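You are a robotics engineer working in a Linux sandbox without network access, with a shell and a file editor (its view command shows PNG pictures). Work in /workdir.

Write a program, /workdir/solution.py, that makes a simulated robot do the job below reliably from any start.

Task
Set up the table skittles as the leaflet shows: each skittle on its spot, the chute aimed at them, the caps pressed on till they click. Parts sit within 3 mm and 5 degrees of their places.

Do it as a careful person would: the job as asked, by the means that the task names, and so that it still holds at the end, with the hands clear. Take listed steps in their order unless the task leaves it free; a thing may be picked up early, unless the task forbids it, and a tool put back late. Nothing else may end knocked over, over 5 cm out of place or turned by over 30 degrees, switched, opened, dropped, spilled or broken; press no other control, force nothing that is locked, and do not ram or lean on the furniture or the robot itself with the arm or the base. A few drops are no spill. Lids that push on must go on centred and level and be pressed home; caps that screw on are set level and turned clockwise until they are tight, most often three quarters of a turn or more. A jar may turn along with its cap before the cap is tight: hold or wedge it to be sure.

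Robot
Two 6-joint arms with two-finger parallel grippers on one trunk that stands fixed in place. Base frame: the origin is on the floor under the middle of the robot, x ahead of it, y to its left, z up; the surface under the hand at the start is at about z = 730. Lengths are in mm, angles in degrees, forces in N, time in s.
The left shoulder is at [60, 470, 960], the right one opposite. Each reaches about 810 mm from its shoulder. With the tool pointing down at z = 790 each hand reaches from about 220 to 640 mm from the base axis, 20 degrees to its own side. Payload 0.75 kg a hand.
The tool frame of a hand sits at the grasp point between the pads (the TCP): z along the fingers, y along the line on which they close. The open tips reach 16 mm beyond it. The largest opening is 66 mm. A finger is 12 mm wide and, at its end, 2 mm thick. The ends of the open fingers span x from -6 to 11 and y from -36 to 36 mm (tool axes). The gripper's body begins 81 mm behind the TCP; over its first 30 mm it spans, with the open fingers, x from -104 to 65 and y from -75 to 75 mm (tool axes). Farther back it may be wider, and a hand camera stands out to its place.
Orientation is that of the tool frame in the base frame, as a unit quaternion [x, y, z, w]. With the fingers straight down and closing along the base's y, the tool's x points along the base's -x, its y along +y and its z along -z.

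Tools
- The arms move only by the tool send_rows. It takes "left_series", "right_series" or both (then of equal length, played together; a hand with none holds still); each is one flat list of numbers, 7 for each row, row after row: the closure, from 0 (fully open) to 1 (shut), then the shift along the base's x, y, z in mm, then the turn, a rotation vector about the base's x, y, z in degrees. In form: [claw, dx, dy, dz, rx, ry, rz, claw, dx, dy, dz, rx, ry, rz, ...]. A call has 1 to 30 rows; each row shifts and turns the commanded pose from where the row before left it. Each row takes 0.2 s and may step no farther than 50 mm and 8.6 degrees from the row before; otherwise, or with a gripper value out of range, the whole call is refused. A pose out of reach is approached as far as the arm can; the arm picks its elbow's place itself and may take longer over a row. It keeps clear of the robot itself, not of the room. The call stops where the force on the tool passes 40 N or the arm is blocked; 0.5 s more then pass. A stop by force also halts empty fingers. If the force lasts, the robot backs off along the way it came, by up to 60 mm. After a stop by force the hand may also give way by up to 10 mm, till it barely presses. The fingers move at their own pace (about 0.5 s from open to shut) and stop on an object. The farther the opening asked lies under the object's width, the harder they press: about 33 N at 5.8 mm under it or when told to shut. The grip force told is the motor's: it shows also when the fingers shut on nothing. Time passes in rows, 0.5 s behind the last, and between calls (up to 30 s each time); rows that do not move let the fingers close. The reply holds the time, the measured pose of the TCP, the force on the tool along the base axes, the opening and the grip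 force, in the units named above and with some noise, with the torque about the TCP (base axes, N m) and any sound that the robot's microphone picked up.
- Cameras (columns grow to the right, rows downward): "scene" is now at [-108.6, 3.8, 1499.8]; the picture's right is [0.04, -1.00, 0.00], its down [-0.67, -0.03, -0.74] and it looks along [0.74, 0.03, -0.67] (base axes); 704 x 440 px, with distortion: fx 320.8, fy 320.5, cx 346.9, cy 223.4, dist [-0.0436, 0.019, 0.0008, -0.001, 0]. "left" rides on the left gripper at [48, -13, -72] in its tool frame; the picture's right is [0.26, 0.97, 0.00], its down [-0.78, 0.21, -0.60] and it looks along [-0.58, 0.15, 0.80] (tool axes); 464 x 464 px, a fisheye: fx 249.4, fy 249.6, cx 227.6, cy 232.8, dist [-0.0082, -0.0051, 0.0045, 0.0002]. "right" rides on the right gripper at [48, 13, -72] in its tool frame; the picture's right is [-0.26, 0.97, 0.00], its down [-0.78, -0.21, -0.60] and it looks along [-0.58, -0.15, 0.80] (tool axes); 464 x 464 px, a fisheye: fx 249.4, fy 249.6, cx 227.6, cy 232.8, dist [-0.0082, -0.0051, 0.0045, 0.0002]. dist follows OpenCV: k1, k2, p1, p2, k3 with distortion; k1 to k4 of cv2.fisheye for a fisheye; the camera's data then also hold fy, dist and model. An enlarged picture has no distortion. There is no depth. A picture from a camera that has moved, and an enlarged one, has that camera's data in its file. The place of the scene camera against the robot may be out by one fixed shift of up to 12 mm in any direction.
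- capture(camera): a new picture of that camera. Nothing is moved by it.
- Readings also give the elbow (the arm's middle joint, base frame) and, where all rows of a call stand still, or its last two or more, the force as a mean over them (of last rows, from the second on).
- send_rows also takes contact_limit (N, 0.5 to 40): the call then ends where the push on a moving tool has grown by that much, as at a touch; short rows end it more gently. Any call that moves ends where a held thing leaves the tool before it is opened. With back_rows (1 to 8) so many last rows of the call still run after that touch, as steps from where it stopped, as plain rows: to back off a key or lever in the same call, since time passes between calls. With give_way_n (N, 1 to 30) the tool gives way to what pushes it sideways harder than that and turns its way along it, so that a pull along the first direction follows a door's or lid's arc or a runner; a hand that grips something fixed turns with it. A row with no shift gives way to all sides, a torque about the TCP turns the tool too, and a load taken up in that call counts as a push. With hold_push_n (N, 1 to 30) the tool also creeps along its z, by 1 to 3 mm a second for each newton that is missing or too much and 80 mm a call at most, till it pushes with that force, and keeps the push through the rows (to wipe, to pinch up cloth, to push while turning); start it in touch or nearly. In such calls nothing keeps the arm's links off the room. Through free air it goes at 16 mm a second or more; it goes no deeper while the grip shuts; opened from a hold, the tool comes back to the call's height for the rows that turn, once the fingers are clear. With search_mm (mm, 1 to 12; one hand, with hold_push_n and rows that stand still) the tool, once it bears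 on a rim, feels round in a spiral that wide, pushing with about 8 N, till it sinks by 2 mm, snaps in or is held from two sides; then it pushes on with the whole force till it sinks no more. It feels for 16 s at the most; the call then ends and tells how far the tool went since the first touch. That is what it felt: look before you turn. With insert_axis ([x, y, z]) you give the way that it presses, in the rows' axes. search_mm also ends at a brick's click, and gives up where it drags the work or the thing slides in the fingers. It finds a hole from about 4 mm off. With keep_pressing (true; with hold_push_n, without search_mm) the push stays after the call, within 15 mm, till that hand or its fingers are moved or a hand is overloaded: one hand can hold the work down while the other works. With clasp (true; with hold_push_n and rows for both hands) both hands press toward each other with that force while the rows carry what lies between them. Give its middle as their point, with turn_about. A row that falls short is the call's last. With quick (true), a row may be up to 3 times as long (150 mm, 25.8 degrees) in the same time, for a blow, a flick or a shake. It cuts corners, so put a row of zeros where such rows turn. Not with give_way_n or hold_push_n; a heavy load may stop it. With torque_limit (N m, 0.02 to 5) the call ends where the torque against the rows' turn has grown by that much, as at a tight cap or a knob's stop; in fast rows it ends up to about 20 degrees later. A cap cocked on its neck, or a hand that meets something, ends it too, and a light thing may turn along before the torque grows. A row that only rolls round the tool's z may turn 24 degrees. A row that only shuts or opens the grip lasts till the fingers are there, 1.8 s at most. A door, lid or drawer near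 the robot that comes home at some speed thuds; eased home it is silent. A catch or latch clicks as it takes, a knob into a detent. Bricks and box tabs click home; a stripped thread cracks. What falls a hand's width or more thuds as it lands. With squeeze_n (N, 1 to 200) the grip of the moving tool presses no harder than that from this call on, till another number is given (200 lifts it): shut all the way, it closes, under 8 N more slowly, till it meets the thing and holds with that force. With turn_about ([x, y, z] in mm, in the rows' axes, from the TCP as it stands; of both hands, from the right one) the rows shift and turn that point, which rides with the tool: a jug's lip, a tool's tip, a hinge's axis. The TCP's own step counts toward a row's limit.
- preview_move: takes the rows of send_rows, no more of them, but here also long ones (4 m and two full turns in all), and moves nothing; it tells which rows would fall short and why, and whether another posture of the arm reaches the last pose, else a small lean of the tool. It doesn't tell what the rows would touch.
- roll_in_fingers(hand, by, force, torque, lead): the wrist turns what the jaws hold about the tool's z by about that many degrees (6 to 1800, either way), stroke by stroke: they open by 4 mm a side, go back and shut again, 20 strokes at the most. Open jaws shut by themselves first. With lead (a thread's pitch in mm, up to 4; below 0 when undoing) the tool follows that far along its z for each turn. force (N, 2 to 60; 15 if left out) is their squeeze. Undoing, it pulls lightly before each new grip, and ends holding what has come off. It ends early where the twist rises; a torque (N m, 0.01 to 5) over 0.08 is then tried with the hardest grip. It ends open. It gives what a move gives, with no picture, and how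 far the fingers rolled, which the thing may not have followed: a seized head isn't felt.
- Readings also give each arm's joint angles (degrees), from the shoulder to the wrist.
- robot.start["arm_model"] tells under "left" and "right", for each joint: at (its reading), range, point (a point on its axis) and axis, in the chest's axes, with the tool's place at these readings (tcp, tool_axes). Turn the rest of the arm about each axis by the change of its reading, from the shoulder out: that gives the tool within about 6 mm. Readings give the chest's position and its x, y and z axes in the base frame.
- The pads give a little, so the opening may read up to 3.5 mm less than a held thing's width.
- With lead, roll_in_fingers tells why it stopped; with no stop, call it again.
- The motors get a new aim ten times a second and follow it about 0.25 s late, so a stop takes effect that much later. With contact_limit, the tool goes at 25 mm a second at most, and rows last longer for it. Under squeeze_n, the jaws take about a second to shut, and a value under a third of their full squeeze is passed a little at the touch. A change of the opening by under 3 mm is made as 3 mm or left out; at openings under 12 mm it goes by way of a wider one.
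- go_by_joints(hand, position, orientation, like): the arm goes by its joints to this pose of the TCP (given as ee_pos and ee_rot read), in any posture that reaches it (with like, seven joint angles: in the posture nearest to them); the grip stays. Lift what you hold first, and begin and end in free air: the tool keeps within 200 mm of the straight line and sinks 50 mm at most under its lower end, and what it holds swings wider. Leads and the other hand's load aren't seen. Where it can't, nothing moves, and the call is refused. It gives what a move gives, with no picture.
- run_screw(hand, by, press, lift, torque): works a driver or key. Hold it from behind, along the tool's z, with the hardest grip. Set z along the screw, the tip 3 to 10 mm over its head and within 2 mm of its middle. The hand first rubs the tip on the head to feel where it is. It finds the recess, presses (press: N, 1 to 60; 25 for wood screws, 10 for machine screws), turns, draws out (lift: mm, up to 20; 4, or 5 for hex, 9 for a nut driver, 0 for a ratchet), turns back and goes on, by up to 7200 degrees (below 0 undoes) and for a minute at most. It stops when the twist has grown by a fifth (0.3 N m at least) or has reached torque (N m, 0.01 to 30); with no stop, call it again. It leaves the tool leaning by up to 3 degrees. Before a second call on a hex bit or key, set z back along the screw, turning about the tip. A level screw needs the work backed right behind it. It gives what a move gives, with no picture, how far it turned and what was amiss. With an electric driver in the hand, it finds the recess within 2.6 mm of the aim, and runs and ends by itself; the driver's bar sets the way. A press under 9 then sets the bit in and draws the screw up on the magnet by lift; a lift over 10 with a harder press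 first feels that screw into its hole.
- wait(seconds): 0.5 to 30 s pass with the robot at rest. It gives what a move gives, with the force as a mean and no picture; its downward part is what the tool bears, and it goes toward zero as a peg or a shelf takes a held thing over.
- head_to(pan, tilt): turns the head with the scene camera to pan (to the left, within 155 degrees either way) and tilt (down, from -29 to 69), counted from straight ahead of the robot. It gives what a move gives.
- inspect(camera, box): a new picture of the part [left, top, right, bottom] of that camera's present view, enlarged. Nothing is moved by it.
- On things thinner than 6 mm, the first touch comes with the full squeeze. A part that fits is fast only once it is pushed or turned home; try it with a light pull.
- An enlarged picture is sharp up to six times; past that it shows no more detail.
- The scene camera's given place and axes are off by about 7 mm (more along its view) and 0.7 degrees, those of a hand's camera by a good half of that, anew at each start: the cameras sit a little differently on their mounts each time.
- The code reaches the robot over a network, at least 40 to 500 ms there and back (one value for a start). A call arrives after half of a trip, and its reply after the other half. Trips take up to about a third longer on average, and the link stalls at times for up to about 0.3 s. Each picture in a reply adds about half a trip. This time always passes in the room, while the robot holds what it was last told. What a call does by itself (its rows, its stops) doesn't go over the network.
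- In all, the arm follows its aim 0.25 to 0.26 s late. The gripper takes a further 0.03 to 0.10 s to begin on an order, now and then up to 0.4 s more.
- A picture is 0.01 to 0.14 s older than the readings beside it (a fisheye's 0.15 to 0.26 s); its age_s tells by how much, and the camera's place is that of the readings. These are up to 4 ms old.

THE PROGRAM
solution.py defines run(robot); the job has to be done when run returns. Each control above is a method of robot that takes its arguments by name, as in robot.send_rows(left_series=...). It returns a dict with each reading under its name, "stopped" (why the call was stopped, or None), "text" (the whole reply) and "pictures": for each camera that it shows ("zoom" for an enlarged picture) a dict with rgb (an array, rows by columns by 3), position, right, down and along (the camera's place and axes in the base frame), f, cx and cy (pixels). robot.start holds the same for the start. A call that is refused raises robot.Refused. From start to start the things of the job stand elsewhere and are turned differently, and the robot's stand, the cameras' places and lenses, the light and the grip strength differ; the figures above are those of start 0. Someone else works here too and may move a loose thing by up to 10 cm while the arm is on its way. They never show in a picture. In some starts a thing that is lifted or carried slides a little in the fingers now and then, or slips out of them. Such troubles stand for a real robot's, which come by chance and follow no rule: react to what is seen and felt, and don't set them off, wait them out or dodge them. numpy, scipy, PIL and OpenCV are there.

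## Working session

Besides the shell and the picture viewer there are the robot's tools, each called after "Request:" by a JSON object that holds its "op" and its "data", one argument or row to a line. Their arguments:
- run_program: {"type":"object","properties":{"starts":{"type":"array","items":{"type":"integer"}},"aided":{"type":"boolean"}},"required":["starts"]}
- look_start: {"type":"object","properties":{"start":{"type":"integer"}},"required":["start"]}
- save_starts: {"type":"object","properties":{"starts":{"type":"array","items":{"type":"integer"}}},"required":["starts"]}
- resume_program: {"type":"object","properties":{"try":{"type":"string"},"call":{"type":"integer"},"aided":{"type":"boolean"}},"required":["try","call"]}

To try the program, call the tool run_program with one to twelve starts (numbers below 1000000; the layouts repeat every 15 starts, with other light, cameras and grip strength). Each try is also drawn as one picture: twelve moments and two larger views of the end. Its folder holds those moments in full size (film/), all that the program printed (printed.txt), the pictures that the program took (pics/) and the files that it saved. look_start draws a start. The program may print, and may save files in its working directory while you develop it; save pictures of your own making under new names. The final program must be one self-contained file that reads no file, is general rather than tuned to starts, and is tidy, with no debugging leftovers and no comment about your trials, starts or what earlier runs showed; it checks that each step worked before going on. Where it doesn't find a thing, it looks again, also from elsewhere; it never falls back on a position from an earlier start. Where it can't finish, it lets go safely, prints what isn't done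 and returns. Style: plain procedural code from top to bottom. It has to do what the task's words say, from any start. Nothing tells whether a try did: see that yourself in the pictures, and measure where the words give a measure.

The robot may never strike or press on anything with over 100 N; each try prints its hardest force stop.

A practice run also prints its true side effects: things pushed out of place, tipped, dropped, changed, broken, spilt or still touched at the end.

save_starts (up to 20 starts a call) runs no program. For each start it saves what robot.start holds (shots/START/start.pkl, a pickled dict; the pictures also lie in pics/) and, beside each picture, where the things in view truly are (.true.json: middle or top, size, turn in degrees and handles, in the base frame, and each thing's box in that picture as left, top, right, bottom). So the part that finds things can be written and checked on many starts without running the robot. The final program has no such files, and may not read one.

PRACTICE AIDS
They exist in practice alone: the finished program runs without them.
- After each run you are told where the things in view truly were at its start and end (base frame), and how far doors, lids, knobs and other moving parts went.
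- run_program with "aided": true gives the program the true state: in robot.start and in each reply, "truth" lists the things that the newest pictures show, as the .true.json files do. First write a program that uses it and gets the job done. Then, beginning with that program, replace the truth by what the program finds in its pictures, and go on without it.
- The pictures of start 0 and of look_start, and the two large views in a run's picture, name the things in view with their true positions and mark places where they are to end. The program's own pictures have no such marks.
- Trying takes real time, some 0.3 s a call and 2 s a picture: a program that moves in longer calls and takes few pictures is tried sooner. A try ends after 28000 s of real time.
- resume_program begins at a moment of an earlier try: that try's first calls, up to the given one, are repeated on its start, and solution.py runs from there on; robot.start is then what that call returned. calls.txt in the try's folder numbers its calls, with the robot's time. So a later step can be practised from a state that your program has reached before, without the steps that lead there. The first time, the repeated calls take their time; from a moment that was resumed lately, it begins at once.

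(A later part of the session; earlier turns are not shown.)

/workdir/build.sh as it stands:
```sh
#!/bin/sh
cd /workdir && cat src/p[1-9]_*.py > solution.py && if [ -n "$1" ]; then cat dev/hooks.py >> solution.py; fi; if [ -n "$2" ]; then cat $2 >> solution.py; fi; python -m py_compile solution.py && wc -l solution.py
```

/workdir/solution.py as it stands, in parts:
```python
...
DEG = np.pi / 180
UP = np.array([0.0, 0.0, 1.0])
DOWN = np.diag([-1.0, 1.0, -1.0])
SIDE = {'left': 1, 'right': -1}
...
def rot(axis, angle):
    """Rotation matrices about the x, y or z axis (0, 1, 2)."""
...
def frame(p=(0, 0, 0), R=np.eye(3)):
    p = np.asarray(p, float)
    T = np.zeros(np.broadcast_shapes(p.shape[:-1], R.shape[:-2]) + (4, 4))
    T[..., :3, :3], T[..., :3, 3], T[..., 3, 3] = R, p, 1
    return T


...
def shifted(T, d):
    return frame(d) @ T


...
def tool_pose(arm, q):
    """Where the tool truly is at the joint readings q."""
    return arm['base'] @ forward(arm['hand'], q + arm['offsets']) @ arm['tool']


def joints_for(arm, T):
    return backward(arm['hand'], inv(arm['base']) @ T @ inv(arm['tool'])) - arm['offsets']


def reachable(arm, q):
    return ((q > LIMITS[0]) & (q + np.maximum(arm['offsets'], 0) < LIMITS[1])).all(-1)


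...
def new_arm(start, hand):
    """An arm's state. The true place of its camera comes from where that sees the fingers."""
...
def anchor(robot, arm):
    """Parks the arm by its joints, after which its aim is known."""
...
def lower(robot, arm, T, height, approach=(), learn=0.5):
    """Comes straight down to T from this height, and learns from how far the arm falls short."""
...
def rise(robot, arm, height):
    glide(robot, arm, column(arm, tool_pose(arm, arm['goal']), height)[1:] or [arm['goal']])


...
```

```bash
cd /workdir; cat src/p3*.py src/p6*.py
```

```text
# ---------------------------------------------------------------- pictures

GLARE = 246


def view_of(picture, gains=1.0):
    axes = np.array([picture['right'], picture['down'], picture['along']]).T
    view = {key: picture.get(key) for key in ('f', 'cx', 'cy', 'dist', 'model')}
    view['fy'] = picture.get('fy', picture['f'])
    view['T'] = frame(picture['position'], Rotation.from_matrix(axes).as_matrix())
    rgb = cv2.GaussianBlur(picture['rgb'].astype(np.float32), (0, 0), 0.6)
    view['rgb'] = np.where(rgb > GLARE, rgb, np.minimum(rgb * np.float32(gains), GLARE))
    return view


def balance(greys, tint):
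    """The gains that undo a camera's colour cast, from samples of the robot's grey and the tint that this should have."""
    logs = np.log(greys + 6)
    return np.exp(np.clip(tint - np.median(logs - logs[:, 1:2], 0), -0.2, 0.2))


def pixels(view, points):
    """Where points given in the camera's frame show in the picture."""
    x, y, z = points[..., 0], points[..., 1], points[..., 2]
    k = view['dist']
    if view['model'] == 'fisheye':
        r = np.hypot(x, y) + 1e-9
        t = np.arctan2(r, z)
        t2 = t * t
        scale = t * (1 + t2 * (k[0] + t2 * (k[1] + t2 * (k[2] + t2 * k[3])))) / r
    else:
        scale = 1 / np.maximum(z, 1e-3)
        if view['model'] == 'radial':
            r2 = np.minimum((x * x + y * y) * scale ** 2, 4)
            scale = scale * (1 + r2 * (k[0] + r2 * (k[1] + r2 * k[4])))
    return np.stack([x * scale * view['f'] + view['cx'], y * scale * view['fy'] + view['cy']], -1)


def in_view(view, points, margin=5):
    uv = pixels(view, points)
    size = np.array(view['rgb'].shape[1::-1])
    inside = ((uv > margin) & (uv < size - 1 - margin)).all(-1)
    return inside & (norm(uv - size / 2) < 0.56 * size[0]) if view['model'] == 'fisheye' else inside


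def sample(image, uv):
    flat = uv.reshape(-1, 2).astype(np.float32)
    grid = np.vstack([flat, np.zeros((1024 - len(flat) % 1024, 2), np.float32)]).reshape(-1, 1024, 2)
    values = cv2.remap(image, grid, None, cv2.INTER_LINEAR)
    return values.reshape((-1,) + image.shape[2:])[:len(flat)].reshape(uv.shape[:-1] + image.shape[2:])


def likeness(rgb, colour, near=False):
    """From 0 to 1, how well colours fit a class. Where glare cuts off red or green, they may truly be stronger."""
    logs, glare = np.log(rgb + 6), np.float32(0.25) * (rgb > GLARE)
    bounds = BOUNDS[np.asarray(colour, int)]
    red, blue, bright = logs[..., 0] - logs[..., 1], logs[..., 2] - logs[..., 1], rgb.max(-1)
    fit, gloss = 1.0, near * bounds[..., 6]
    for i, (most, least, softness) in enumerate(((red + gloss + glare[..., 0], red - gloss, 0.1),
                                                 (blue + gloss, blue - gloss - glare[..., 1], 0.1), (bright, bright, 16))):
        fit = np.minimum(fit, 0.5 + np.minimum(most - bounds[..., 2 * i], bounds[..., 2 * i + 1] - least) / softness)
    return np.maximum(fit, 0)


def blocked(points, bodies, margin):
    """Which sight lines to points pass through bodies, a list of (shape, pose), all in the camera's frame."""
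    hit = np.zeros(len(points), bool)
    rays = unit(points)
    for shape, T in bodies:
        middle = put(T, shape['middle'])
        near = np.flatnonzero(~hit & (norm(np.cross(rays, middle)) < shape['radius'] + margin + 1))
        if len(near):
            eye, way = inv(T)[:3, 3], points[near] @ T[:3, :3]
            for planes in shape['solids']:
                rate = way @ planes[:, :3].T + 1e-12
                t = (margin - planes[:, 3] - planes[:, :3] @ eye) / rate
                hit[near] |= np.where(rate < 0, t, 0).max(1) < np.minimum(np.where(rate > 0, t, 1).min(1), 1)
    return hit


def outline(shape, T):
    """The edge samples that a camera sees of a shape at T: point, tangent, outward direction and two colours."""
    eye = inv(T)[:3, 3]
    edges, cones = shape['edges'], shape['cones']
    to_eye = unit(eye - edges[:, :3])
    first, second = (edges[:, 9:12] * to_eye).sum(1), (edges[:, 12:15] * to_eye).sum(1)
    shows = (np.maximum(first, second) > 0.03) & ((np.minimum(first, second) < 0.02) | (edges[:, 17] > 0))
    parts = [edges[shows][:, [*range(9), 15, 16]]]
    d = eye - cones[:, :3]
    r, z, outward, upward = cones[:, 3:7].T
    cosine = (r - upward * (d[:, 2] - z) / np.maximum(outward, 1e-6)) / (norm(d[:, :2]) + 1e-9)
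    for sign in (-1, 1):
        angle = np.arctan2(d[:, 1], d[:, 0]) + sign * np.arccos(np.clip(cosine, -1, 1))
        radial = np.c_[np.cos(angle), np.sin(angle), 0 * angle]
        P = cones[:, :3] + radial * r[:, None] + UP * z[:, None]
        tangent = UP * outward[:, None] - radial * upward[:, None]
        normal = radial * outward[:, None] + UP * upward[:, None]
        parts.append(np.c_[P, tangent, normal, cones[:, 7:]][abs(cosine) < 0.98])
    E = np.vstack(parts)
    lifted = put(T, E[:, :3] + 0.2 * E[:, 6:9]) * 0.997
    return E[~blocked(lifted, [(shape, T)], 0)]


def across(E, T):
    """For edge samples, the points in the camera's frame and the outward directions across the sight lines."""
    P = put(T, E[:, :3])
    normal = unit(np.cross(P, E[:, 3:6] @ T[:3, :3].T))
    return P, normal * np.where((normal * (E[:, 6:9] @ T[:3, :3].T)).sum(1) < 0, -1, 1)[:, None]


def contrast(a, b):
    return norm(a - b) / (a.max(-1) + b.max(-1) + 30)


def edge_steps(view, E, P, normal, span):
    """The three likeliest colour steps across each edge sample: offsets (pixels) and weights."""
    ray = unit(P)
    s = np.arange(-span - 4, span + 5)
    sideways = np.cross(normal, ray)[:, None, None] * np.array([-1.2, 0, 1.2])[:, None, None]
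    lines = ray[:, None, None] + (normal[:, None, None] * s[:, None] + sideways) / view['f']
    rgb = sample(view['rgb'], pixels(view, lines)).mean(1)
    slope = norm(rgb[:, 2:] - rgb[:, :-2])[:, 2:-2]
    before, at, after = slope[:, :-2], slope[:, 1:-1], slope[:, 2:]
    inside, outside = rgb[:, 2:-6], rgb[:, 6:-2]
    strength = np.clip(at / (inside.max(-1) + outside.max(-1) + 30) * 12 - 0.25, 0, 1)
    weight = (at >= before) * (at > after) * strength * in_view(view, lines[:, 1, 4:-4], 3)
    near = view['model'] == 'fisheye'
    for colours, wanted in ((rgb[:, 2 - near:-6], E[:, 9:10]), (rgb[:, 6:near - 2], E[:, 10:11])):
        like = likeness(colours, wanted, near)
        weight = weight * np.maximum(like[:, near:], like[:, :weight.shape[1]])
    offset = s[4:-4] + np.clip((after - before) / (2 * (2 * at - before - after) + 1e-6), -0.5, 0.5)
    best = np.argsort(-weight * np.exp(-0.5 * (offset / span) ** 2), 1)[:, :3]
    return np.take_along_axis(offset, best, 1), np.take_along_axis(weight, best, 1)


def track(view, shape, T0, prior, others, reach):
    """Fits a shape to a view, in the camera's frame, from the pose T0 with the covariance `prior`.

    Edges are sought up to `reach` mm away. Gives the pose, the part of the outline that is in sight, the share
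    of that which was found, and what the picture tells of the pose as an information matrix.
    """
    T, firmness = T0.copy(), np.linalg.inv(prior)
    widest = max(reach * view['f'] / norm(put(T, shape['middle'])), 3)
    for span in [*np.geomspace(widest, 3, 2 + int(np.log2(widest / 3))).round(), 3]:
        E = outline(shape, T)
        P, normal = across(E, T)
        seen = in_view(view, P) & ~blocked(P - 2.5 * unit(P), others, 0.7)
        if seen.sum() < 6:
            return {'T': T0, 'sight': 0.0, 'share': 0.0, 'count': 0.0, 'info': np.zeros((6, 6))}
        X, normal = E[seen, :3], normal[seen]
        offset, weight = edge_steps(view, E[seen], P[seen], normal, int(span))
        for sigma in span * np.array([0.6, 0.4, 0.28]):
            P = put(T, X)
            gain = view['f'] / norm(P)
            error = offset - ((normal * P).sum(1) * gain)[:, None]
            belief = weight * np.exp(-0.5 * (error / sigma) ** 2)
            total = belief.sum(1)
            residual, trust = (belief * error).sum(1) / (total + 1e-9), total / (total + 0.15)
            n = normal @ T[:3, :3]
            J = np.c_[n, np.cross(X, n)] * gain[:, None]
            weighted = J.T * (trust / sigma ** 2) * 0.2
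            info = weighted @ J
            T = T @ twist(np.linalg.solve(info + firmness, weighted @ residual - firmness @ untwist(inv(T0) @ T)))
    count = np.minimum(trust / 0.7, 1).sum()
    return {'T': T, 'sight': seen.mean(), 'share': count / len(X), 'count': count, 'info': info}


def fit(view, shape, T, sigmas, others, reach, pivot=None):
    """Like track, with all poses in the base frame. The sigmas act in its axes, about the shape's middle."""
    to_camera = inv(view['T'])
    about = inv(T) @ frame(put(T, shape['middle']) if pivot is None else pivot)
    others = [(other, to_camera @ pose) for other, pose in others]
    found = track(view, shape, to_camera @ T, spread(sigmas, about), others, reach)
    return {**found, 'T': view['T'] @ found['T']}


def sweep(view, shape, poses, width, taken=None):
    """A quick score from 0 to 1 for many like poses: do the colours change across the outline, `width` mm each way?"""
    poses = inv(view['T']) @ poses
    T = poses[len(poses) // 2]
    E = outline(shape, T)
    E = E[::1 + len(E) // 90]
    out = width * across(E, T)[1] @ T[:3, :3]
    inner, outer = (pixels(view, put(poses, E[:, :3] + a * out)) for a in (-1, 1))
    a, b = sample(view['rgb'], inner), sample(view['rgb'], outer)
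    near = view['model'] == 'fisheye'
    score = likeness(a, E[:, 9], near) * likeness(b, E[:, 10], near) * np.minimum(6 * contrast(a, b), 1)
    if taken is not None:
        score = np.where(sample(taken, inner) > 0, 0.25, score)
    return score.mean(1)


def silhouettes(view, bodies):
    mask = np.zeros(view['rgb'].shape[:2], np.uint8)
    for shape, T in bodies:
        for corners in shape['corners']:
            uv = np.clip(pixels(view, put(inv(view['T']) @ T, corners)), -3000, 3000)
            cv2.fillConvexPoly(mask, cv2.convexHull(uv.round().astype(np.int32)), 1)
    return mask


# ---------------------------------------------------------------- planning

CELLS = lattice(CORNER[0] - 1 + 2 * np.arange(2 * ROWS), CORNER[1] - 1 + 2 * np.arange(2 * COLUMNS)).reshape(2 * ROWS, -1, 2)
BERTHS = ((2, np.inf), (6, 2.0), (12, 0.7), (22, 0.25))  # what it costs to come this near to a thing
TIPS = np.array([0, -14, 14, -22, 22, -30, 30]) * DEG
RELAY = 3.0
PLINTH = (205, 850)  # how far ahead and how high the robot's own body reaches


def cell_of(points):
    index = ((points[..., :2] - CELLS[0, 0]) / 2 + 0.5).astype(int)
    return np.clip(index[..., 0], 0, 2 * ROWS - 1), np.clip(index[..., 1], 0, 2 * COLUMNS - 1)


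def raised(heights, things):
    """The height map with these bodies in it."""
    heights = heights.copy()
    for shape, T in things:
        for planes, corners in zip(shape['solids'], shape['corners']):
            rows, columns = cell_of(put(T, corners))
            patch = np.s_[rows.min():rows.max() + 1, columns.min():columns.max() + 1]
            normals = planes[:, :3] @ T[:3, :3].T
            slant = np.where(abs(normals[:, 2]) < 1e-6, 1e-6, normals[:, 2])
            z = (normals @ T[:3, 3] - planes[:, 3] - CELLS[patch] @ normals[:, :2].T) / slant
            top, bottom = np.where(slant > 0, z, np.inf).min(-1), np.where(slant < 0, z, -np.inf).max(-1)
            heights[patch] = np.maximum(heights[patch], np.where(top > bottom, top, 0))
    return heights


def widened(heights, berth):
    return cv2.dilate(heights, cv2.getStructuringElement(cv2.MORPH_ELLIPSE, (berth + 1, berth + 1)))


def space_of(world, but=None):
    """Height maps of all things, widened by each berth."""
    heights = raised(TABLE + world['clutter'].repeat(2, 0).repeat(2, 1), bodies(world, but))
    heights[CELLS[..., 0] < PLINTH[0]] = PLINTH[1]
    return [widened(heights, berth) for berth, _ in BERTHS]


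def hand_cost(arm, poses, points, space):
    """How awkward these tool poses are; infinite where the hand cannot come straight down to them."""
    q = joints_for(arm, poses)
    able = reachable(arm, q) & reachable(arm, joints_for(arm, shifted(poses, 90 * UP))) & (poses[:, 2, 2] < -0.55)
    q, T, costs = q[able], poses[able], np.full(len(poses), np.inf)
    tilt, slant = np.arccos(np.minimum(-T[:, 2, 2], 1)), np.arccos(T[:, 2, :3] @ unit(arm['mount'][:3, 3]))
    cost = 0.4 * (tilt / (35 * DEG)) ** 2 + 0.6 * (slant / (60 * DEG)) ** 2
    cost += (np.maximum(50 * DEG - q[:, 2], 0) / (25 * DEG)) ** 2
    cost += 0.05 * np.maximum(np.maximum(LIMITS[0] - q, q - LIMITS[1])[:, 3:].max(1) / DEG + 12, 0)
    skin = put(T, points)
    cell = cell_of(skin)
    for (berth, price), heights in zip(BERTHS, space):
        headroom = np.minimum(berth, 1.5 + 0.2 * (16 - points[:, 2]))
        cost[(skin[..., 2] - headroom < heights[cell]).any(1)] += price
    costs[able] = cost
    return costs


def options(arm, kind, T, holds, space, tips=(0,)):
    """For each grip on a part at T, the least cost and the tool pose that has it.

    A bar that is out of reach from above can be gripped askew; it then tips into line with the closing fingers.
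    """
    about = KINDS[kind]
    pivots = frame(put(holds, [(PAD, 0, 8)])[:, 0])
    rolls = frame(R=rot(0, tips))[:, None, None]
    poses = (T @ about['turns'][:, None] @ pivots @ rolls @ inv(pivots) @ holds).reshape(-1, len(holds), 4, 4)
    costs = np.full(poses.shape[:2], np.inf)
    space = [raised(space[0], [(about['shape'], T)]), *space[1:]]
    for i, jaws in enumerate(about['jaws']):
        slope = np.tile(abs((T @ about['turns'])[:, 2, 1 + i]), len(tips))[:, None] + np.zeros(len(holds))
        fitting = (slope < (0.3 if about['round'] else 0.12)) & [jaws_for(kind, hold) is jaws for hold in holds]
        costs[fitting] = hand_cost(arm, poses[fitting], jaws['hand'], space) + 3 * slope[fitting]
    costs += np.repeat([0.6 * bool(tip) + (tip / (30 * DEG)) ** 2 for tip in tips], len(about['turns']))[:, None]
    return costs.min(0), poses[costs.argmin(0), np.arange(len(holds))]


def grip_prices(kind):
    """Grips far from a part's balance point cost more, and so do those that hide a skittle from the camera."""
    about = KINDS[kind]
    points = put(about['grips'], [(PAD, 0, 8)])[:, 0]
    return ((points[:, 0] - about['balance']) / 75) ** 2 + 0.6 * (points[:, 2] < about['shape']['high'][2] - 45) * about['round']


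def stations(world, kind, rests, space):
    """Poses on bare, level ground at which a part can be set down: most between the arms, some before each."""
    about, found = KINDS[kind], []
    places = lattice(np.arange(250.0, 640, 15), np.arange(-405.0, 406, 15), [TABLE])
    places += np.outer(over_board(world, places), (DECK - TABLE) * UP)
    between = np.maximum(*[norm(places - shoulder(hand)) for hand in SIDE])
    before = [norm(places - (380, 300 * side, TABLE)) for side in SIDE.values()]
    hollows = -widened(-space[0] * (CELLS[..., 0] > 235) * world['top'].repeat(2, 0).repeat(2, 1), 16)
    for rest in rests:
        corners = put(rest, np.vstack(about['shape']['corners']))
        low, high = corners.min(0), corners.max(0)
        footprint = lattice(*[np.linspace(low[i], high[i], 2 + int((high[i] - low[i]) / 12)) for i in (0, 1)], [0])
        upright = rest[2, 2] > 0.99
        yaws = np.arange(0, 2 * np.pi / (len(about['turns']) if upright else 1) - 0.01, 30 * DEG)
        for yaw in yaws:
            poses = frame(places, rot(2, yaw))
            cell = cell_of(put(poses, footprint))
            free = ((space[3][cell] < places[:, 2:] + 1) & (hollows[cell] > places[:, 2:] - 1)).all(1)
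            free &= upright | (places[:, 2] == TABLE)
            for distances in [between] * 7 + before * 2 if len(yaws) == 1 else [between] * 2 + before:
                if free.any():
                    best = np.where(free, distances, np.inf).argmin()
                    found.append(poses[best] @ rest)
                    free &= norm(places - places[best]) > 60
    return found


def plan(arms, world, part, target, space):
    """The cheapest way to bring a part to the target, or to any station if that is None.

    Gives its cost and its first leg: the arm, the tool pose at which it grips, the grip, and where it sets the part.
    """
    kind = part['kind']
    about = KINDS[kind]
    prices = grip_prices(kind) + world['variety'] * np.random.random(len(about['grips']))
    tips = TIPS if lean(part['T']) < 0.1 and not about['round'] else (0,)
    starts = [options(arm, kind, part['T'], about['grips'], space, tips) for arm in arms.values()]
    if kind == 'ball':
        starts = [(0 * prices + costs.min(), poses[[costs.argmin()] * len(prices)]) for costs, poses in starts]
    first = np.concatenate([costs + prices for costs, _ in starts])
    if not np.isfinite(first).any():
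        return np.inf, None

    def costs_at(T):
        return np.concatenate([options(arm, kind, T, about['grips'], space)[0] for arm in arms.values()])

    stops, costs, to_go = [], np.zeros((0, len(first))), np.zeros(0)
    if target is not None:
        stops, costs, to_go = [target], costs_at(target)[None], np.zeros(1)
    if target is None or not (first + costs).min() <= first.min() + costs.min() + RELAY:
        rests = about['rests'] if fallen(part) else about['rests'][:1]
        spare = stations(world, kind, rests, space)
        stops, costs = stops + spare, np.vstack([costs, *map(costs_at, spare)])
        to_go = np.r_[to_go, np.full(len(spare), 0 if target is None else np.inf)]
        for _ in range(4):
            arrival = (costs + to_go[:, None]).min(0, initial=np.inf)
            to_go = np.minimum(to_go, RELAY + (costs + np.tile(prices, 2) + arrival).min(1))
    totals = first + costs + to_go[:, None]
    if not np.isfinite(totals).any():
        return np.inf, None
    stop, grip = np.unravel_index(totals.argmin(), totals.shape)
    side, grip = divmod(grip, len(prices))
    arm, hold = list(arms.values())[side], about['grips'][grip]
    end = options(arm, kind, stops[stop], hold[None], space)[1][0]
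    return totals.min(), {'arm': arm, 'start': starts[side][1][grip], 'hold': hold, 'to': end @ inv(hold),
                          'arrives': target is not None and stop == 0}


def wanted_for(world, slot):
    """The loose parts that may move next for a slot, each with its target: the slot, or None to get it out of the way."""
    target, shape = world['board'] @ slot['T'], KINDS[slot['kind']]['shape']
    loose = sorted((part for part in world['parts'] if not part['slot']), key=lambda part: norm(middle_of(part) - target[:3, 3]))
    in_the_way = [part for part in loose if overlaps([(shape, target)], KINDS[part['kind']]['shape'], part['T'])
                  or fallen(part) and over_board(world, middle_of(part))]
    if in_the_way:
        return [(part, target if len(in_the_way) == 1 and part['kind'] == slot['kind'] else None) for part in in_the_way]
    return [(part, target) for part in loose if part['kind'] == slot['kind']]


def choose(arms, world, wanted):
    """The part to move next, its first leg and its target. That may be a neighbour that hems a wanted part in."""
    best = (np.inf, None, None, None)
    for part, target in wanted:
        cost, leg = plan(arms, world, part, target, space_of(world, part))
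        best = min(best, (cost, part, leg, target), key=lambda choice: choice[0])
        if best[0] < 1.5 + RELAY:
            return best[1:]
    for part, target in wanted[:2]:
        middle, room = middle_of(part), KINDS[part['kind']]['shape']['radius'] + 110
        near = sorted((other for other in world['parts'] if other is not part and norm(middle_of(other) - middle) < room
                       and not (other['slot'] and other['slot']['entry'])), key=lambda other: norm(middle_of(other) - middle))
        elsewhere = {**world, 'top': world['top'] * (norm(PLACES - middle) > room + 30).reshape(ROWS, -1)}
        for group in [[other] for other in near[:3]] + [near[:count + 1] for count in range(1, len(near))]:
            cost = RELAY * sum(1 + 3 * bool(other['slot']) for other in group)
            if cost + RELAY < best[0]:
                cleared = {**world, 'parts': [rest for rest in world['parts'] if all(rest is not other for other in group)]}
                cost += plan(arms, cleared, part, target, space_of(cleared, part))[0]
                for other in group if cost < best[0] else []:
                    extra, leg = plan(arms, elsewhere, other, None, space_of(world, other))
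                    best = min(best, (cost + extra, other, leg, None), key=lambda choice: choice[0])
    return best[1:]


def route(arm, T, space):
    """Joint angles from where the arm is, up and over all things to above T, and how high above T they end."""
    points = hand_points(66 * (1 - arm['claw']))
    if arm['load']:
        points = np.vstack([points, put(arm['load']['held'], KINDS[arm['load']['kind']]['shape']['edges'][:, :3])])
    A = tool_pose(arm, arm['goal'])
    heights = [max(TABLE + 120 - put(end, points)[:, 2].min(), least) for end, least in ((A, 0), (T, 15))]
    up, down = column(arm, A, heights[0]), column(arm, T, heights[1])
    halfway = tool_pose(arm, (up[-1] + down[-1]) / 2)
    inward, best = unit((shoulder(arm['hand']) - halfway[:3, 3]) * [1, 1, 0]), (-np.inf, [])
    for higher, nearer in sorted(lattice([0, 40, 80, 140], [0, 50, 110]), key=sum):
        via = joints_for(arm, shifted(halfway, higher * UP + nearer * inward))
        if reachable(arm, via):
            skin = put(tool_pose(arm, np.vstack([np.linspace(up[-1], via, 16), np.linspace(via, down[-1], 16)])), points)
            cell = cell_of(skin)
            merit = sum(min((skin[..., 2] - layer[cell]).min(), 20) for layer in space[1:])
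            best = max(best, (merit, [via]), key=lambda choice: choice[0])
    return up[1:] + best[1], heights[1]


def travel(robot, arm, T, space):
    approach, height = route(arm, T, space)
    lower(robot, arm, T, height, approach, 0.8)
```

```bash
cd /workdir; cat src/p5*.py src/p7*.py
```

```text
# ---------------------------------------------------------------- finding the things

ROWS, COLUMNS, CORNER = 180, 340, np.array([180.0, -680.0])
PLACES = lattice(CORNER[0] + 4 * np.arange(ROWS), CORNER[1] + 4 * np.arange(COLUMNS), [TABLE])
STANDING = (4, 4, 0.7, 0.4, 0.4, 4)


def mosaic(left, right):
    """Joins two enlarged pictures that lie side by side."""
    scale = left['f'] / right['f']
    shift = (left['cx'] - scale * right['cx'], left['cy'] - scale * right['cy'])
    rows, columns = left['rgb'].shape[:2]
    size = (int(shift[0] + scale * columns), rows)
    rgb = cv2.warpAffine(right['rgb'], np.c_[np.eye(2) * scale, shift], size, borderMode=cv2.BORDER_REPLICATE)
    seam = int(shift[0] + columns) // 2
    rgb[:, :seam] = left['rgb'][:, :seam]
    return {**left, 'rgb': rgb}


def bodies(world, but=None):
    return [(BOARD, world['board'])] + [(KINDS[part['kind']]['shape'], part['T'])
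                                        for part in world['parts'] if part is not but]


def new_part(kind, T, slot=None):
    """A known part. It is `hidden` if only a hand's camera has seen it, and `fast` once it has clicked home."""
    return {'kind': kind, 'T': T, 'slot': slot, 'hidden': False, 'fast': False}


def middle_of(part):
    return put(part['T'], KINDS[part['kind']]['shape']['middle'])


def refute(world, part):
    """Forgets a part. It then takes a better fit to find one like it in that place."""
    world['parts'] = [other for other in world['parts'] if other is not part]
    world['refuted'].append((part['kind'], middle_of(part)))


def fallen(part):
    return part['kind'] != 'ball' and lean(part['T']) > 0.3


def over_board(world, points):
    return (abs(put(inv(world['board']), points)[..., :2]) < BOARD['high'][:2]).all(-1)


def ground_under(world, point):
    return np.array([*point[:2], DECK if over_board(world, point) else TABLE])


def has_colour(view, points, colour):
    P = put(inv(view['T']), points)
    return in_view(view, P) & (likeness(sample(view['rgb'], pixels(view, P)), colour) > 0.4)


def cells(points):
    """Groups of points that lie near each other."""
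    keys = points[:, 0] // 90 * 100 + points[:, 1] // 90
    return [points[keys == key] for key in np.unique(keys)]


def best_board(view, diamonds, sigmas, turns):
    """The board's best fit, given guesses for the pose of its diamond."""
    fits = []
    for guess in diamonds:
        T = fit(view, DIAMOND, guess, sigmas, [], 10)['T']
        for turn in turns:
            fits.append(fit(view, BOARD, T @ frame(R=rot(2, turn)) @ frame(-SPOTS[0]), sigmas, [], 8))
    return max(fits, key=lambda found: found['count'], default=None)


def search_board(view):
    spots = PLACES + (DECK - TABLE) * UP
    spots = spots[has_colour(view, spots, COLOUR['red'])]
    around = np.mean([has_colour(view, spots + 20 * d, COLOUR['green']) for d in ring(6)], 0)
    guesses = []
    for group in cells(spots[around > 0.4]):
        for yaw in np.arange(0, 90, 4) * DEG:
            poses = frame(group, rot(2, yaw))
            scores = sweep(view, DIAMOND, poses, 3)
            guesses.append((scores.max(), poses[scores.argmax()]))
    guesses = [T for _, T in sorted(guesses, key=lambda guess: -guess[0])[:2]]
    return best_board(view, guesses, (10, 10, 10, 1, 1, 5), np.arange(4) * np.pi / 2)


def candidates(view, world, kind, rest, places, taken):
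    """Poses at which a part of this kind may rest, the likeliest first."""
    shape = KINDS[kind]['shape']
    middles = places + 0.7 * put(rest, shape['middle'])
    free = sample(taken, pixels(view, put(inv(view['T']), middles))) == 0
    places = places[free & has_colour(view, middles, shape['colour'])]
    if KINDS[kind]['round'] and abs(rest[2, 2]) > 0.99:
        yaws = [0]
    else:
        yaws = np.arange(0, np.pi if len(KINDS[kind]['turns']) == 2 else 2 * np.pi, 5 / shape['radius'])
    guesses = []
    for group in cells(places):
        for yaw in yaws:
            poses = frame(group, rot(2, yaw)) @ rest
            scores = sweep(view, shape, poses, 2.2, taken)
            guesses += zip(scores[scores > 0.33], poses[scores > 0.33])
    return [T for _, T in sorted(guesses, key=lambda guess: -guess[0])]


def inner_points(shape, T, scales):
    return put(T, np.vstack([corners.mean(0) + s * (corners - corners.mean(0)) for corners in shape['corners'] for s in scales]))


def shows_colour(view, shape, T, others):
    """Whether what is in sight of a part at T has the part's colour."""
    to_camera, points = inv(view['T']), inner_points(shape, T, (0.5, 0.75))
    P = put(to_camera, points)
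    seen = in_view(view, P) & ~blocked(P, [(other, to_camera @ pose) for other, pose in others], 0.5)
    return has_colour(view, points[seen], shape['colour']).sum() >= 0.25 * seen.sum()


def overlaps(others, shape, T):
    """Whether a part at T would lie inside one of the other bodies."""
    points = inner_points(shape, T, (0.1, 0.35, 0.6, 0.8))
    return any(((put(inv(pose), points) @ planes[:, :3].T + planes[:, 3]).max(1) < 0).any()
               for other, pose in others for planes in other['solids'])


def lies_loose(view, world, shape, T):
    """Whether the table or known things show around the foot of a part at T."""
    seen_at = inv(view['T']) @ T
    P, out = across(outline(shape, seen_at), seen_at)
    uv = pixels(view, P + 4 * out)[np.argsort(put(view['T'], P)[:, 2])]
    uv = uv[sample(silhouettes(view, [(shape, T)]), uv) == 0]
    uv = uv[:len(uv) // 2 + 1]
    known = sample(silhouettes(view, bodies(world)), uv) > 0
    return np.sum(known | (likeness(sample(view['rgb'], uv), COLOUR['table']) > 0.3)) > 0.8 * len(uv)


def missing(world, kind):
    return KINDS[kind]['count'] - sum(part['kind'] == kind for part in world['parts'])


def search_parts(view, world, kind, rest, places, screens, least):
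    """Adds the parts of this kind that rest so at these places and show at least that share of their outline."""
    shape, tried = KINDS[kind]['shape'], []
    nudges = frame(lattice(np.arange(-24.0, 25, 2), [0], [0]))
    for T in candidates(view, world, kind, rest, places, silhouettes(view, [*bodies(world)[1:], *screens])):
        middle, others = put(T, shape['middle']), [*bodies(world), *screens]
        if not missing(world, kind) or len(tried) > 30:
            break
        if any(norm(middle - other) < 0.3 * shape['radius'] + 4 for other in tried) or overlaps(others, shape, T):
            continue
        tried.append(middle)
        found = fit(view, shape, T, STANDING, others, 6)
        if not KINDS[kind]['round']:
            poses = found['T'] @ nudges
            found = fit(view, shape, poses[sweep(view, shape, poses, 1.5).argmax()], STANDING, others, 5)
        doubts = sum(name == kind and norm(middle - place) < 10 for name, place in world['refuted'])
        doubts += kind == 'pale skittle' and over_board(world, middle)  # the wood's marks may look like one
        if found['share'] < least + 0.12 * doubts - 0.18 * (kind == 'cap') or found['sight'] < 0.35:
            continue
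        if overlaps(others, shape, found['T']) or not shows_colour(view, shape, found['T'], others):
            continue
        if not KINDS[kind]['round'] or lies_loose(view, world, shape, found['T']):
            world['parts'].append(new_part(kind, found['T']))


def search_missing(view, world, region, passes, screens=()):
    """Seeks the missing parts, on the table before on the board. A pass is a way to rest and the least share."""
    aboard = over_board(world, region)
    for way, least in passes:
        for places in (region[~aboard], region[aboard] + (DECK - TABLE) * UP):
            known = None
            while known != len(world['parts']) and len(places):
                known = len(world['parts'])
                for kind, about in KINDS.items():
                    if way < len(about['rests']) and missing(world, kind):
                        search_parts(view, world, kind, about['rests'][way], places, screens, least)


def search_close(view, world, fingers, middle):
    """Seeks the missing parts around a point with a hand's camera, whose word then counts over the scene camera's."""
    known, refuted = len(world['parts']), world['refuted']
    world['refuted'] = []
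    passes = [(way, least) for least in (0.9, 0.8) for way in range(4)]
    search_missing(view, world, PLACES[norm((PLACES - middle)[:, :2]) < 170], passes, [fingers])
    world['refuted'] = refuted
    for part in world['parts'][known:]:
        part['hidden'] = True


def square(size):
    return np.ones((size, size), np.uint8)


def clutter(view, world):
    """How high unknown things may stand at each place, and where the table's top lies."""
    rgb = cv2.GaussianBlur(view['rgb'], (0, 0), 1.2)
    table = (likeness(rgb, COLOUR['table']) > 0.3).astype(np.uint8)
    _, labels, sizes, _ = cv2.connectedComponentsWithStats(cv2.erode(table, square(9)))
    widest = (labels == 1 + sizes[1:, 4].argmax()).astype(np.uint8)
    top = cv2.fillConvexPoly(np.zeros_like(table), cv2.convexHull(cv2.findNonZero(widest)), 1)
    known = cv2.dilate(silhouettes(view, bodies(world)), square(9))
    unknown = cv2.morphologyEx((1 - table) * (1 - known), cv2.MORPH_OPEN, square(4))
    unknown = cv2.morphologyEx(unknown, cv2.MORPH_CLOSE, square(5))
    labels = cv2.connectedComponents(unknown)[1]
    white = np.bincount(labels.ravel(), likeness(rgb, COLOUR['white']).ravel() > 0.3)
    paper = ((white > 0.4 * np.bincount(labels.ravel())) & (white > 2000))[labels] * unknown

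    feet = pixels(view, put(inv(view['T']), PLACES))
    standing = np.flatnonzero(sample(unknown * top, feet))
    heights = np.zeros(len(PLACES), np.float32)
    for height in range(5, 300, 5):
        heights[standing] = height
        uv = pixels(view, put(inv(view['T']), PLACES[standing] + height * UP))
        standing = standing[sample(unknown, np.maximum(uv, 0)) > 0]
    heights, leans_back = heights.reshape(ROWS, -1), sample(paper, feet).reshape(ROWS, -1) > 0
    for i in range(1, ROWS):
        heights[i] = np.where(leans_back[i], np.minimum(heights[i], heights[i - 1] + 11), heights[i])
    return heights, sample(top, feet).reshape(ROWS, -1)


# ---------------------------------------------------------------- surveying and calibrating

def scene_view(robot, world):
    view = mosaic(*[view_of(robot.inspect(camera='scene', box=box)['pictures']['zoom'], world['gains'])
                    for box in world['boxes']])
    return {**view, 'T': world['level'] @ view['T']}


def levelled(board):
    return frame((*board[:2, 3], DECK), rot(2, heading(board)))


def new_world(robot):
    """Turns the head to the table and finds the board, whose top then serves as the level."""
    for tilt in (48, 44, 52):
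        robot.head_to(pan=0, tilt=tilt)
        view = view_of(robot.capture(camera='scene')['pictures']['scene'])
        uv = pixels(view, put(inv(view['T']), [(200, 540, TABLE), (200, -600, TABLE), (840, 0, TABLE + 70)]))
        (left, bottom), (right, _), (_, top) = np.clip(uv, 0, np.array(view['rgb'].shape[1::-1]) - 1).astype(int).tolist()
        middle = (left + right) // 2
        plinth = pixels(view, put(inv(view['T']), lattice(range(100, 181, 10), range(-300, 301, 10), [PLINTH[1]])))
        world = {'boxes': ([left, top, middle + 4, bottom], [middle - 4, top, right, bottom]),
                 'gains': balance(sample(view['rgb'], plinth), (0.01, 0, 0)),
                 'level': np.eye(4), 'parts': [], 'refuted': [], 'tries': [], 'lost': None, 'variety': 0.0}
        found = search_board(scene_view(robot, world))
        if found and found['share'] > 0.6:
            return {**world, 'board': levelled(found['T']), 'level': levelled(found['T']) @ inv(found['T'])}
    raise Trouble('the board was not found')


def settled(world, kind, T):
    """The resting pose that is nearest to a fitted one."""
    about = KINDS[kind]
    middle = put(T, about['shape']['middle'])
    alike = T @ about['turns']
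    nearness = alike[:, 2, :3] @ np.array(about['rests'])[:, 2, :3].T
    turn, way = np.unravel_index(nearness.argmax(), nearness.shape)
    T, rest = alike[turn], about['rests'][way]
    axis = 0 if abs(rest[2, 0]) < 0.5 else 2
    yaw = np.arctan2(T[1, axis], T[0, axis]) - np.arctan2(rest[1, axis], rest[0, axis])
    return frame(ground_under(world, middle), rot(2, yaw)) @ rest


def astray(kind, A, B):
    """How far a part's marks at the pose A lie to the side of those at B, and how far above."""
    gaps = put(A, KINDS[kind]['marks']) - put(B, KINDS[kind]['marks'])
    return norm(gaps[:, :2]).max(), gaps[:, 2].max()


def occupant(world, slot):
    return next((part for part in world['parts'] if part['slot'] is slot), None)


def pinned_poses(world, kind):
    """The slots on pins for this kind, each with the poses that a part can have there."""
    turns = KINDS[kind]['turns'][:1 if KINDS[kind]['round'] else 2]
    return [(slot, world['board'] @ slot['T'] @ turn) for slot in SLOTS if slot['kind'] == kind and slot['entry'] for turn in turns]


def search_pins(view, world):
    """Adds the missing parts that sit on their pins."""
    for kind, about in KINDS.items():
        for slot, T in pinned_poses(world, kind):
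            if id(slot) in world['tries'] and missing(world, kind) and not occupant(world, slot):
                found = fit(view, about['shape'], T, (1, 1, 0.5, 0.3, 0.3, 1), bodies(world), 3)
                if (found['share'] > 0.72 and astray(kind, found['T'], T)[0] < 2.6
                        and shows_colour(view, about['shape'], T, bodies(world))):
                    world['parts'].append(new_part(kind, found['T'], slot))


def survey(robot, world):
    """Follows the board and the known parts in the scene camera, and seeks the others."""
    view = scene_view(robot, world)
    found = fit(view, BOARD, world['board'], STANDING, bodies(world)[1:], 8)
    if found['share'] < 0.62:
        found = max(found, search_board(view) or found, key=lambda choice: choice['share'])
    board = levelled(found['T'])
    for part in world['parts']:
        if over_board(world, middle_of(part)):
            part['T'] = board @ inv(world['board']) @ part['T']
    world['board'], kept = board, []
    for part in world['parts']:
        found = fit(view, KINDS[part['kind']]['shape'], part['T'], STANDING, bodies(world, part), 5)
        stays = part['slot'] and found['share'] > 0.4 and astray(part['kind'], found['T'], part['T'])[0] < 3
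        if stays or found['sight'] < 0.3 or part['hidden'] or part['fast']:
            kept.append(part)
        elif found['share'] > 0.65 and not any(astray(part['kind'], found['T'], T)[0] < 3 and abs(T - found['T'])[2, 3] < 3
                                               for _, T in pinned_poses(world, part['kind'])):
            part.update(T=settled(world, part['kind'], found['T']), slot=None)
            kept.append(part)
    world['parts'] = kept
    search_pins(view, world)
    search_missing(view, world, PLACES, ((0, 0.88), (0, 0.74), (1, 0.74), (2, 0.74), (3, 0.74)))
    world['clutter'], world['top'] = clutter(view, world)


def viewpoints(arm, world, space, aim, scatter):
    """Tool poses well clear of all things, from which the hand's camera looks at about this point."""
    rng, count = np.random.default_rng(0), 3000
    azimuth, tilt, roll = rng.uniform((-np.pi, 0, -np.pi), (np.pi, 0.75, np.pi), (count, 3)).T
    R = rot(2, azimuth) @ rot(1, tilt) @ DOWN @ rot(2, roll)
    back = arm['mount'][:3, 3] + np.outer(rng.uniform(220, 420, count), arm['mount'][:3, 2])
    poses = frame(aim + rng.uniform(-1, 1, (count, 1)) * scatter - (R @ back[..., None])[..., 0], R)
    q, p = joints_for(arm, poses), poses[:, :3, 3]
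    poses = poses[reachable(arm, q) & (q[:, 1] > -12 * DEG) & (q[:, 2] > 45 * DEG) & (q[:, 4] > 25 * DEG) & (abs(q[:, 5]) < 160 * DEG)
                  & (p[:, 2] > TABLE + 155) & (p[:, 2] < TABLE + 240) & (p[:, 0] > 240) & (abs(p[:, 1]) < 400)]
    skin = put(poses, hand_points(66)[::3])
    return poses[(skin[..., 2] - 40 > widened(space[3], 36)[cell_of(skin)]).all(1)]


def sight_board(view, world, fingers, wide):
    """The board as a hand's camera sees it. A wide search turns the camera about till the diamond fits."""
    guess, sigmas = world['board'], (10, 10, 10, 3, 3, 3)
    if wide:
        swings = np.arange(-15, 15, 0.6) * DEG
        turns = Rotation.from_rotvec(lattice(swings, swings, np.arange(-9, 10, 3) * DEG)).as_matrix()
        poses = view['T'] @ frame(R=turns) @ inv(view['T']) @ guess @ frame(SPOTS[0])
        guess = best_board(view, [poses[sweep(view, DIAMOND, poses, 3).argmax()]], sigmas, [0])['T']
    others = [(shape, guess @ inv(world['board']) @ T) for shape, T in bodies(world)[1:]]
    return fit(view, BOARD, guess, sigmas, [*others, fingers], 12, view['T'][:3, 3])


def fit_arm(arm, sightings, board):
    """Sets the errors of the arm's foot, joints and tool so that all sightings show the board in one place."""
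    sigmas = np.r_[15, 15, 4, np.array([0.7, 0.7, 1.5, 4, 4, 4, 4, 4, 4]) * DEG, 1.5, 1.5, 1.5, np.full(3, 0.7 * DEG)]
    centre = frame(board[:3, 3])

    def errors(x):
        arm.update(base=centre @ twist((x * sigmas)[:6]) @ inv(centre), offsets=(x * sigmas)[6:12], tool=twist((x * sigmas)[12:]))
        return np.concatenate([x] + [weight @ untwist(inv(tool_pose(arm, q) @ arm['mount'] @ seen) @ board)
                                     for q, seen, weight in sightings])

    errors(least_squares(errors, np.zeros(18), loss='soft_l1', f_scale=2.5).x)


def calibrate(robot, arm, world):
    """Looks at the board from poses that differ in all joints, to learn where the hand truly is."""
    space, sightings, visited = space_of(world), [], [arm['q']]
    while len(sightings) < 10 and len(visited) < 18:
        wide = len(sightings) < 3
        aim, scatter = put(world['board'], SPOTS[0] * wide), world['board'][:3, 0] * 170 * (not wide)
        poses = viewpoints(arm, world, space, aim, scatter)
        gaps = norm((joints_for(arm, poses)[:, None] - visited) * [2, 2, 1.5, 1, 1, 0.5]).min(1)
        travel(robot, arm, poses[gaps.argmax() if sightings else norm(poses[:, :3, 3] - aim).argmin()], space)
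        view, fingers = look(robot, arm)
        visited.append(arm['q'])
        see_fingers(view, arm)
        found = sight_board(view, world, fingers, wide)
        if found['share'] > 0.55 and found['count'] > 70:
            seen = inv(view['T']) @ found['T']
            doubt = np.linalg.inv(found['info']) + spread((0.6, 0.6, 0.6, 0.15, 0.15, 0.15), inv(seen))
            sightings.append((arm['q'], seen, np.linalg.cholesky(np.linalg.inv(doubt)).T))
            fit_arm(arm, sightings, world['board'])
    if len(sightings) < 6:
        raise Trouble(f"the {arm['hand']} hand's camera does not find the board")


def park(robot, arm, world):
    """Takes the arm out of the scene camera's way."""
    q = backward(arm['hand'], PARKING[arm['hand']])
    if abs(arm['goal'] - q).max() > 6 * DEG:
        glide(robot, arm, [*route(arm, tool_pose(arm, q), space_of(world))[0], q])
        anchor(robot, arm)


def look_around(robot, arms, world, kind):
    """Seeks the parts that the scene camera misses with the hands' cameras."""
    for hand, arm in arms.items():
        space = space_of(world)
        for aim in lattice([330, 500, 670], SIDE[hand] * np.array([60, 250, 440]), [TABLE]):
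            poses = viewpoints(arm, world, space, aim, np.zeros(3))
            if len(poses) and missing(world, kind):
                travel(robot, arm, poses[(poses @ arm['mount'])[:, 2, 2].argmin()], space)
                view, fingers = look(robot, arm)
                search_close(view, world, fingers, aim)
        park(robot, arm, world)
```

```bash
cd /workdir; cat dev/hooks.py; cat dev/sum.sh dev/show.sh dev/sub.py
```

```text
import os, pickle, time
np.set_printoptions(suppress=True, linewidth=200, precision=1)
DBG = dict(bad=0, n=0, t=0, view=None, items=[], log=open('log.txt', 'w'), state=[], tag='')
def log(*a): print('%4d %5.0f' % (DBG['n'], DBG['t']), *a, file=DBG['log'], flush=True)
def shape_name(s):
    return next((k for k, a in KINDS.items() if a['shape'] is s), 'board' if s is BOARD else 'other')
def flush_view():
    if DBG['view'] is not None and DBG['items']:
        v = DBG['view']; DBG['state'].append((DBG['vn'], v['T'], DBG['items']))
    DBG['view'] = None; DBG['items'] = []
class Spy:
    def __init__(s, robot): s.robot = robot; s.start = robot.start; s.Refused = robot.Refused
    def __getattr__(s, name):
        def call(**kw):
            if DBG['bad'] > 20: raise SystemExit('too many troubles')
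            r = getattr(s.robot, name)(**kw); DBG['n'] += 1; DBG['t'] = r.get('time_s', DBG['t']); DBG['reply'] = r
            if r.get('truth'): DBG['truth'] = r['truth']
            extra = [l for l in r['text'].split('\n') if not l.startswith(('time_s', 'left_', 'right_', 'chest', 'head', 'left joints', 'right joints', 'stops so far'))]
            if name == 'send_rows' and (extra or r['stopped']): log('   TEXT', extra, r['stopped'])
            return r
        return call
def wrap(name, before=None, after=None):
    f = globals()[name]
    def g(*a, **k):
        if before: before(*a, **k)
        r = f(*a, **k)
        if after: after(r, *a, **k)
        return r
    globals()[name] = g
def _look(r, robot, arm): flush_view(); DBG['view'] = r[0]; DBG['vn'] = DBG['n']; DBG['items'] = [('fingers', arm['opening'], inv(r[0]['T']) @ r[1][1])]
wrap('look', after=_look)
def _scene(r, robot, world): flush_view()
wrap('scene_view', after=_scene)
def _track(r, view, shape, T0, prior, others, reach):
    if DBG['view'] is not None and not DBG.get('mute'):
        d = put(r['T'], shape['middle']) - put(T0, shape['middle']); R = view['T'][:3, :3]
        a = R @ r['T'][:3, :3] @ untwist(inv(T0) @ r['T'])[3:] / DEG
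        DBG['items'].append((shape_name(shape), T0, r['T']))
        log('   fit', shape_name(shape), 'share %.2f sight %.2f n %.0f' % (r['share'], r['sight'], r['count']), R @ d, a)
wrap('track', after=_track)
wrap('search_missing', lambda *a: DBG.update(mute=True), lambda *a: DBG.update(mute=False))
def _lower(r, robot, arm, T, height, *a, **k):
    A = tool_pose(arm, arm['q'])
    log('   lower %.0f' % height, 'miss', A[:3, 3] - T[:3, 3], 'rot %.1f' % (norm(untwist(inv(A) @ T)[3:]) / DEG), 'F', arm['force'])
wrap('lower', after=_lower)
wrap('set_fingers', after=lambda r, robot, arm, o: log('   fingers', o, arm['opening'], 'F', arm['force']))
def _pick(robot, world, part, leg):
    T = leg['start']; DBG['hold'] = leg['hold']
    log('PICK', part['kind'], leg['arm']['hand'], middle_of(part), 'hold', leg['hold'][:3, 3], 'tilt %.0f tip %.0f' % (np.arccos(-T[2, 2]) / DEG, np.arcsin(T[2, 1]) / DEG), 'q', (joints_for(leg['arm'], T) / DEG).round(), '->', leg['to'][:3, 3], leg['arrives'])
wrap('pick', _pick)
def _load(r, view, fingers, arm):
    P = frame((PAD, 0, 8)); d = untwist(inv(P) @ arm['load']['held'] @ DBG['hold'] @ P); log('   in hand', d[:3], d[3:] / DEG, 'open', arm['opening'])
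wrap('see_load', after=_load)
def _placed(r, robot, arm, world, part, to, slot, space):
    log('PLACED', part['kind'], (inv(world['board']) @ part['T'])[:3, 3] - slot['T'][:3, 3], 'yaw %.1f' % (untwist(inv(to) @ part['T'])[5] / DEG))
wrap('put_in', lambda robot, arm, world, part, to, *a: log('PUT q', (joints_for(arm, to @ inv(arm['load']['held'])) / DEG).round()), _placed)
wrap('set_down', lambda *a: log('SET'))
wrap('release', lambda robot, arm, to: log('   release', np.array(astray(arm['load']['kind'], load_pose(arm), to)), 'F', arm['force']))
def _bear(r, robot, arm, T, push):
    A = tool_pose(arm, arm['q']); log('   bear', push, 'miss', A[:3, 3] - T[:3, 3], 'at', arm['load'] and load_pose(arm)[:3, 3] - DBG['aim'][:3, 3], 'F', arm['force'])
DBG['aim'] = np.eye(4)
wrap('bear', after=_bear)
wrap('thread', lambda robot, arm, world, part, to, aim, entry: DBG.update(aim=aim))
wrap('press_home', lambda robot, arm, T: (DBG.update(aim=T), log('POKE')))
wrap('see_place', after=lambda r, robot, arm, *a: log('   seen', (load_pose(arm) - r)[:3, 3]))
wrap('sink', after=lambda r, *a: log('   sink', np.array(r)))
wrap('look_around', lambda *a: log('LOOKAROUND'))
def _fit_arm(r, arm, sightings, board):
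    e = np.array([untwist(inv(frame(tool_pose(arm, q)[:3, 3])) @ tool_pose(arm, q) @ arm['mount'] @ s @ inv(board) @ frame(tool_pose(arm, q)[:3, 3])) for q, s, w in sightings])
    DBG.setdefault('cal', {})[arm['hand']] = (sightings, board, {k: v for k, v in arm.items()})
    if len(sightings) in (6, 10): log('CAL', arm['hand'], arm['offsets'] / DEG, 'base', put(arm['base'], board[:3, 3]) - board[:3, 3], untwist(arm['base'])[3:] / DEG, 'tool', arm['tool'][:3, 3], 'res', norm(e[:, :3]), (norm(e[:, 3:]) / DEG).round(2).max())
wrap('fit_arm', after=_fit_arm)
def _survey(r, robot, world):
    log('SURVEY', world['board'][:2, 3], '%.1f' % (heading(world['board']) / DEG), 'missing', [k for k in KINDS if missing(world, k)], 'fallen', [p['kind'] for p in world['parts'] if lean(p['T']) > 0.3 and p['kind'] != 'ball'], 'filled', sum(bool(p['slot']) for p in world['parts']))
    DBG['state'].append((DBG['n'], 'world', pickle.dumps({**world, 'clutter': None, 'top': None})))
wrap('survey', after=_survey)
_print = print
def print(*a, **k):
    if 'file' not in k: log('PRINT', *a); DBG['bad'] += 1
    _print(*a, **k)
_run = run
def run(robot):
    try: _run(Spy(robot))
    finally:
        flush_view(); pickle.dump((DBG['state'], DBG.get('cal')), open('state.pkl', 'wb'))
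#!/bin/sh
# short summary of a run's log
for d in runs/$1*; do echo "== $d"; grep -E "PICK|PLACED|PRINT|TEXT|POKE|LOOKAR" $d/log.txt | sed -E 's/ hold \[[^]]*\]//; s/ -> \[[^]]*\]//; s/ +/ /g; s/\.( |\])/\1/g; s/pale skittle/ps/' | cut -c1-${2:-130}; done
#!/bin/sh
awk -v a=$2 -v b=$3 '$1>=a && $1<=b' runs/$1/log.txt | sed -E 's/ +/ /g; s/pale skittle/ps/; s/^ //; s/\[ /[/g; s/ \]/]/g' | cut -c1-${4:-130}
def sub(f,a,b):
    f='src/'+[x for x in __import__('os').listdir('src') if x.startswith(f)][0]
    s=open(f).read(); assert s.count(a)==1,(f,s.count(a),a); open(f,'w').write(s.replace(a,b))
```

```bash
cd /workdir; cat > dev/_creep.py <<'EOF'

import pickle
def run(robot):
    arms = {hand: new_arm(robot.start, hand) for hand in SIDE}
    rng = np.random.default_rng(1)
    out = []
    for hand, arm in arms.items():
        anchor(robot, arm)
    for hand, arm in arms.items():
        s = SIDE[hand]
        n = 0
        while n < 4:
            p = np.array([rng.uniform(330, 600), s * rng.uniform(-80, 200), 880])
            az = np.arctan2(p[1] - 470 * s, p[0] - 60)
            T = frame(p, rot(2, az) @ rot(1, -rng.uniform(0, 35) * DEG) @ DOWN @ rot(2, rng.uniform(-1, 1)))
            q = joints_for(arm, shifted(T, np.outer([-15, 0, 60], UP)))
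            if not reachable(arm, q).all() or q[:, 2].min() < 45 * DEG or q[0, 1] > 60 * DEG: continue
            n += 1
            lower(robot, arm, T, 60, learn=0.8)
            lower(robot, arm, T, 20)
            lower(robot, arm, T, 20)
            for k in range(12):
                rec = dict(hand=hand, T=T, mode=k % 2, e=[], dq=[])
                def note(P):
                    rec['e'].append(tool_pose(arm, arm['q'])[:3, 3] - P[:3, 3]); rec['dq'].append(arm['q'] - joints_for(arm, P))
                lower(robot, arm, T, 20, learn=0)
                note(T)
                if k % 2:
                    for d in (3, 6, 9):
                        P = shifted(T, -d * UP); lower(robot, arm, P, 0, learn=0); note(P)
                else:
                    for d in (1.5, 3, 4.5, 6):
                        P = shifted(T, -d * UP); lower(robot, arm, P, 0, learn=0); note(P)
                out.append(rec)
            rise(robot, arm, 60)
        anchor(robot, arm)
    pickle.dump(out, open('creep.pkl', 'wb'))
EOF
./build.sh && cat dev/_creep.py >> solution.py
```

```text
1781 solution.py
```

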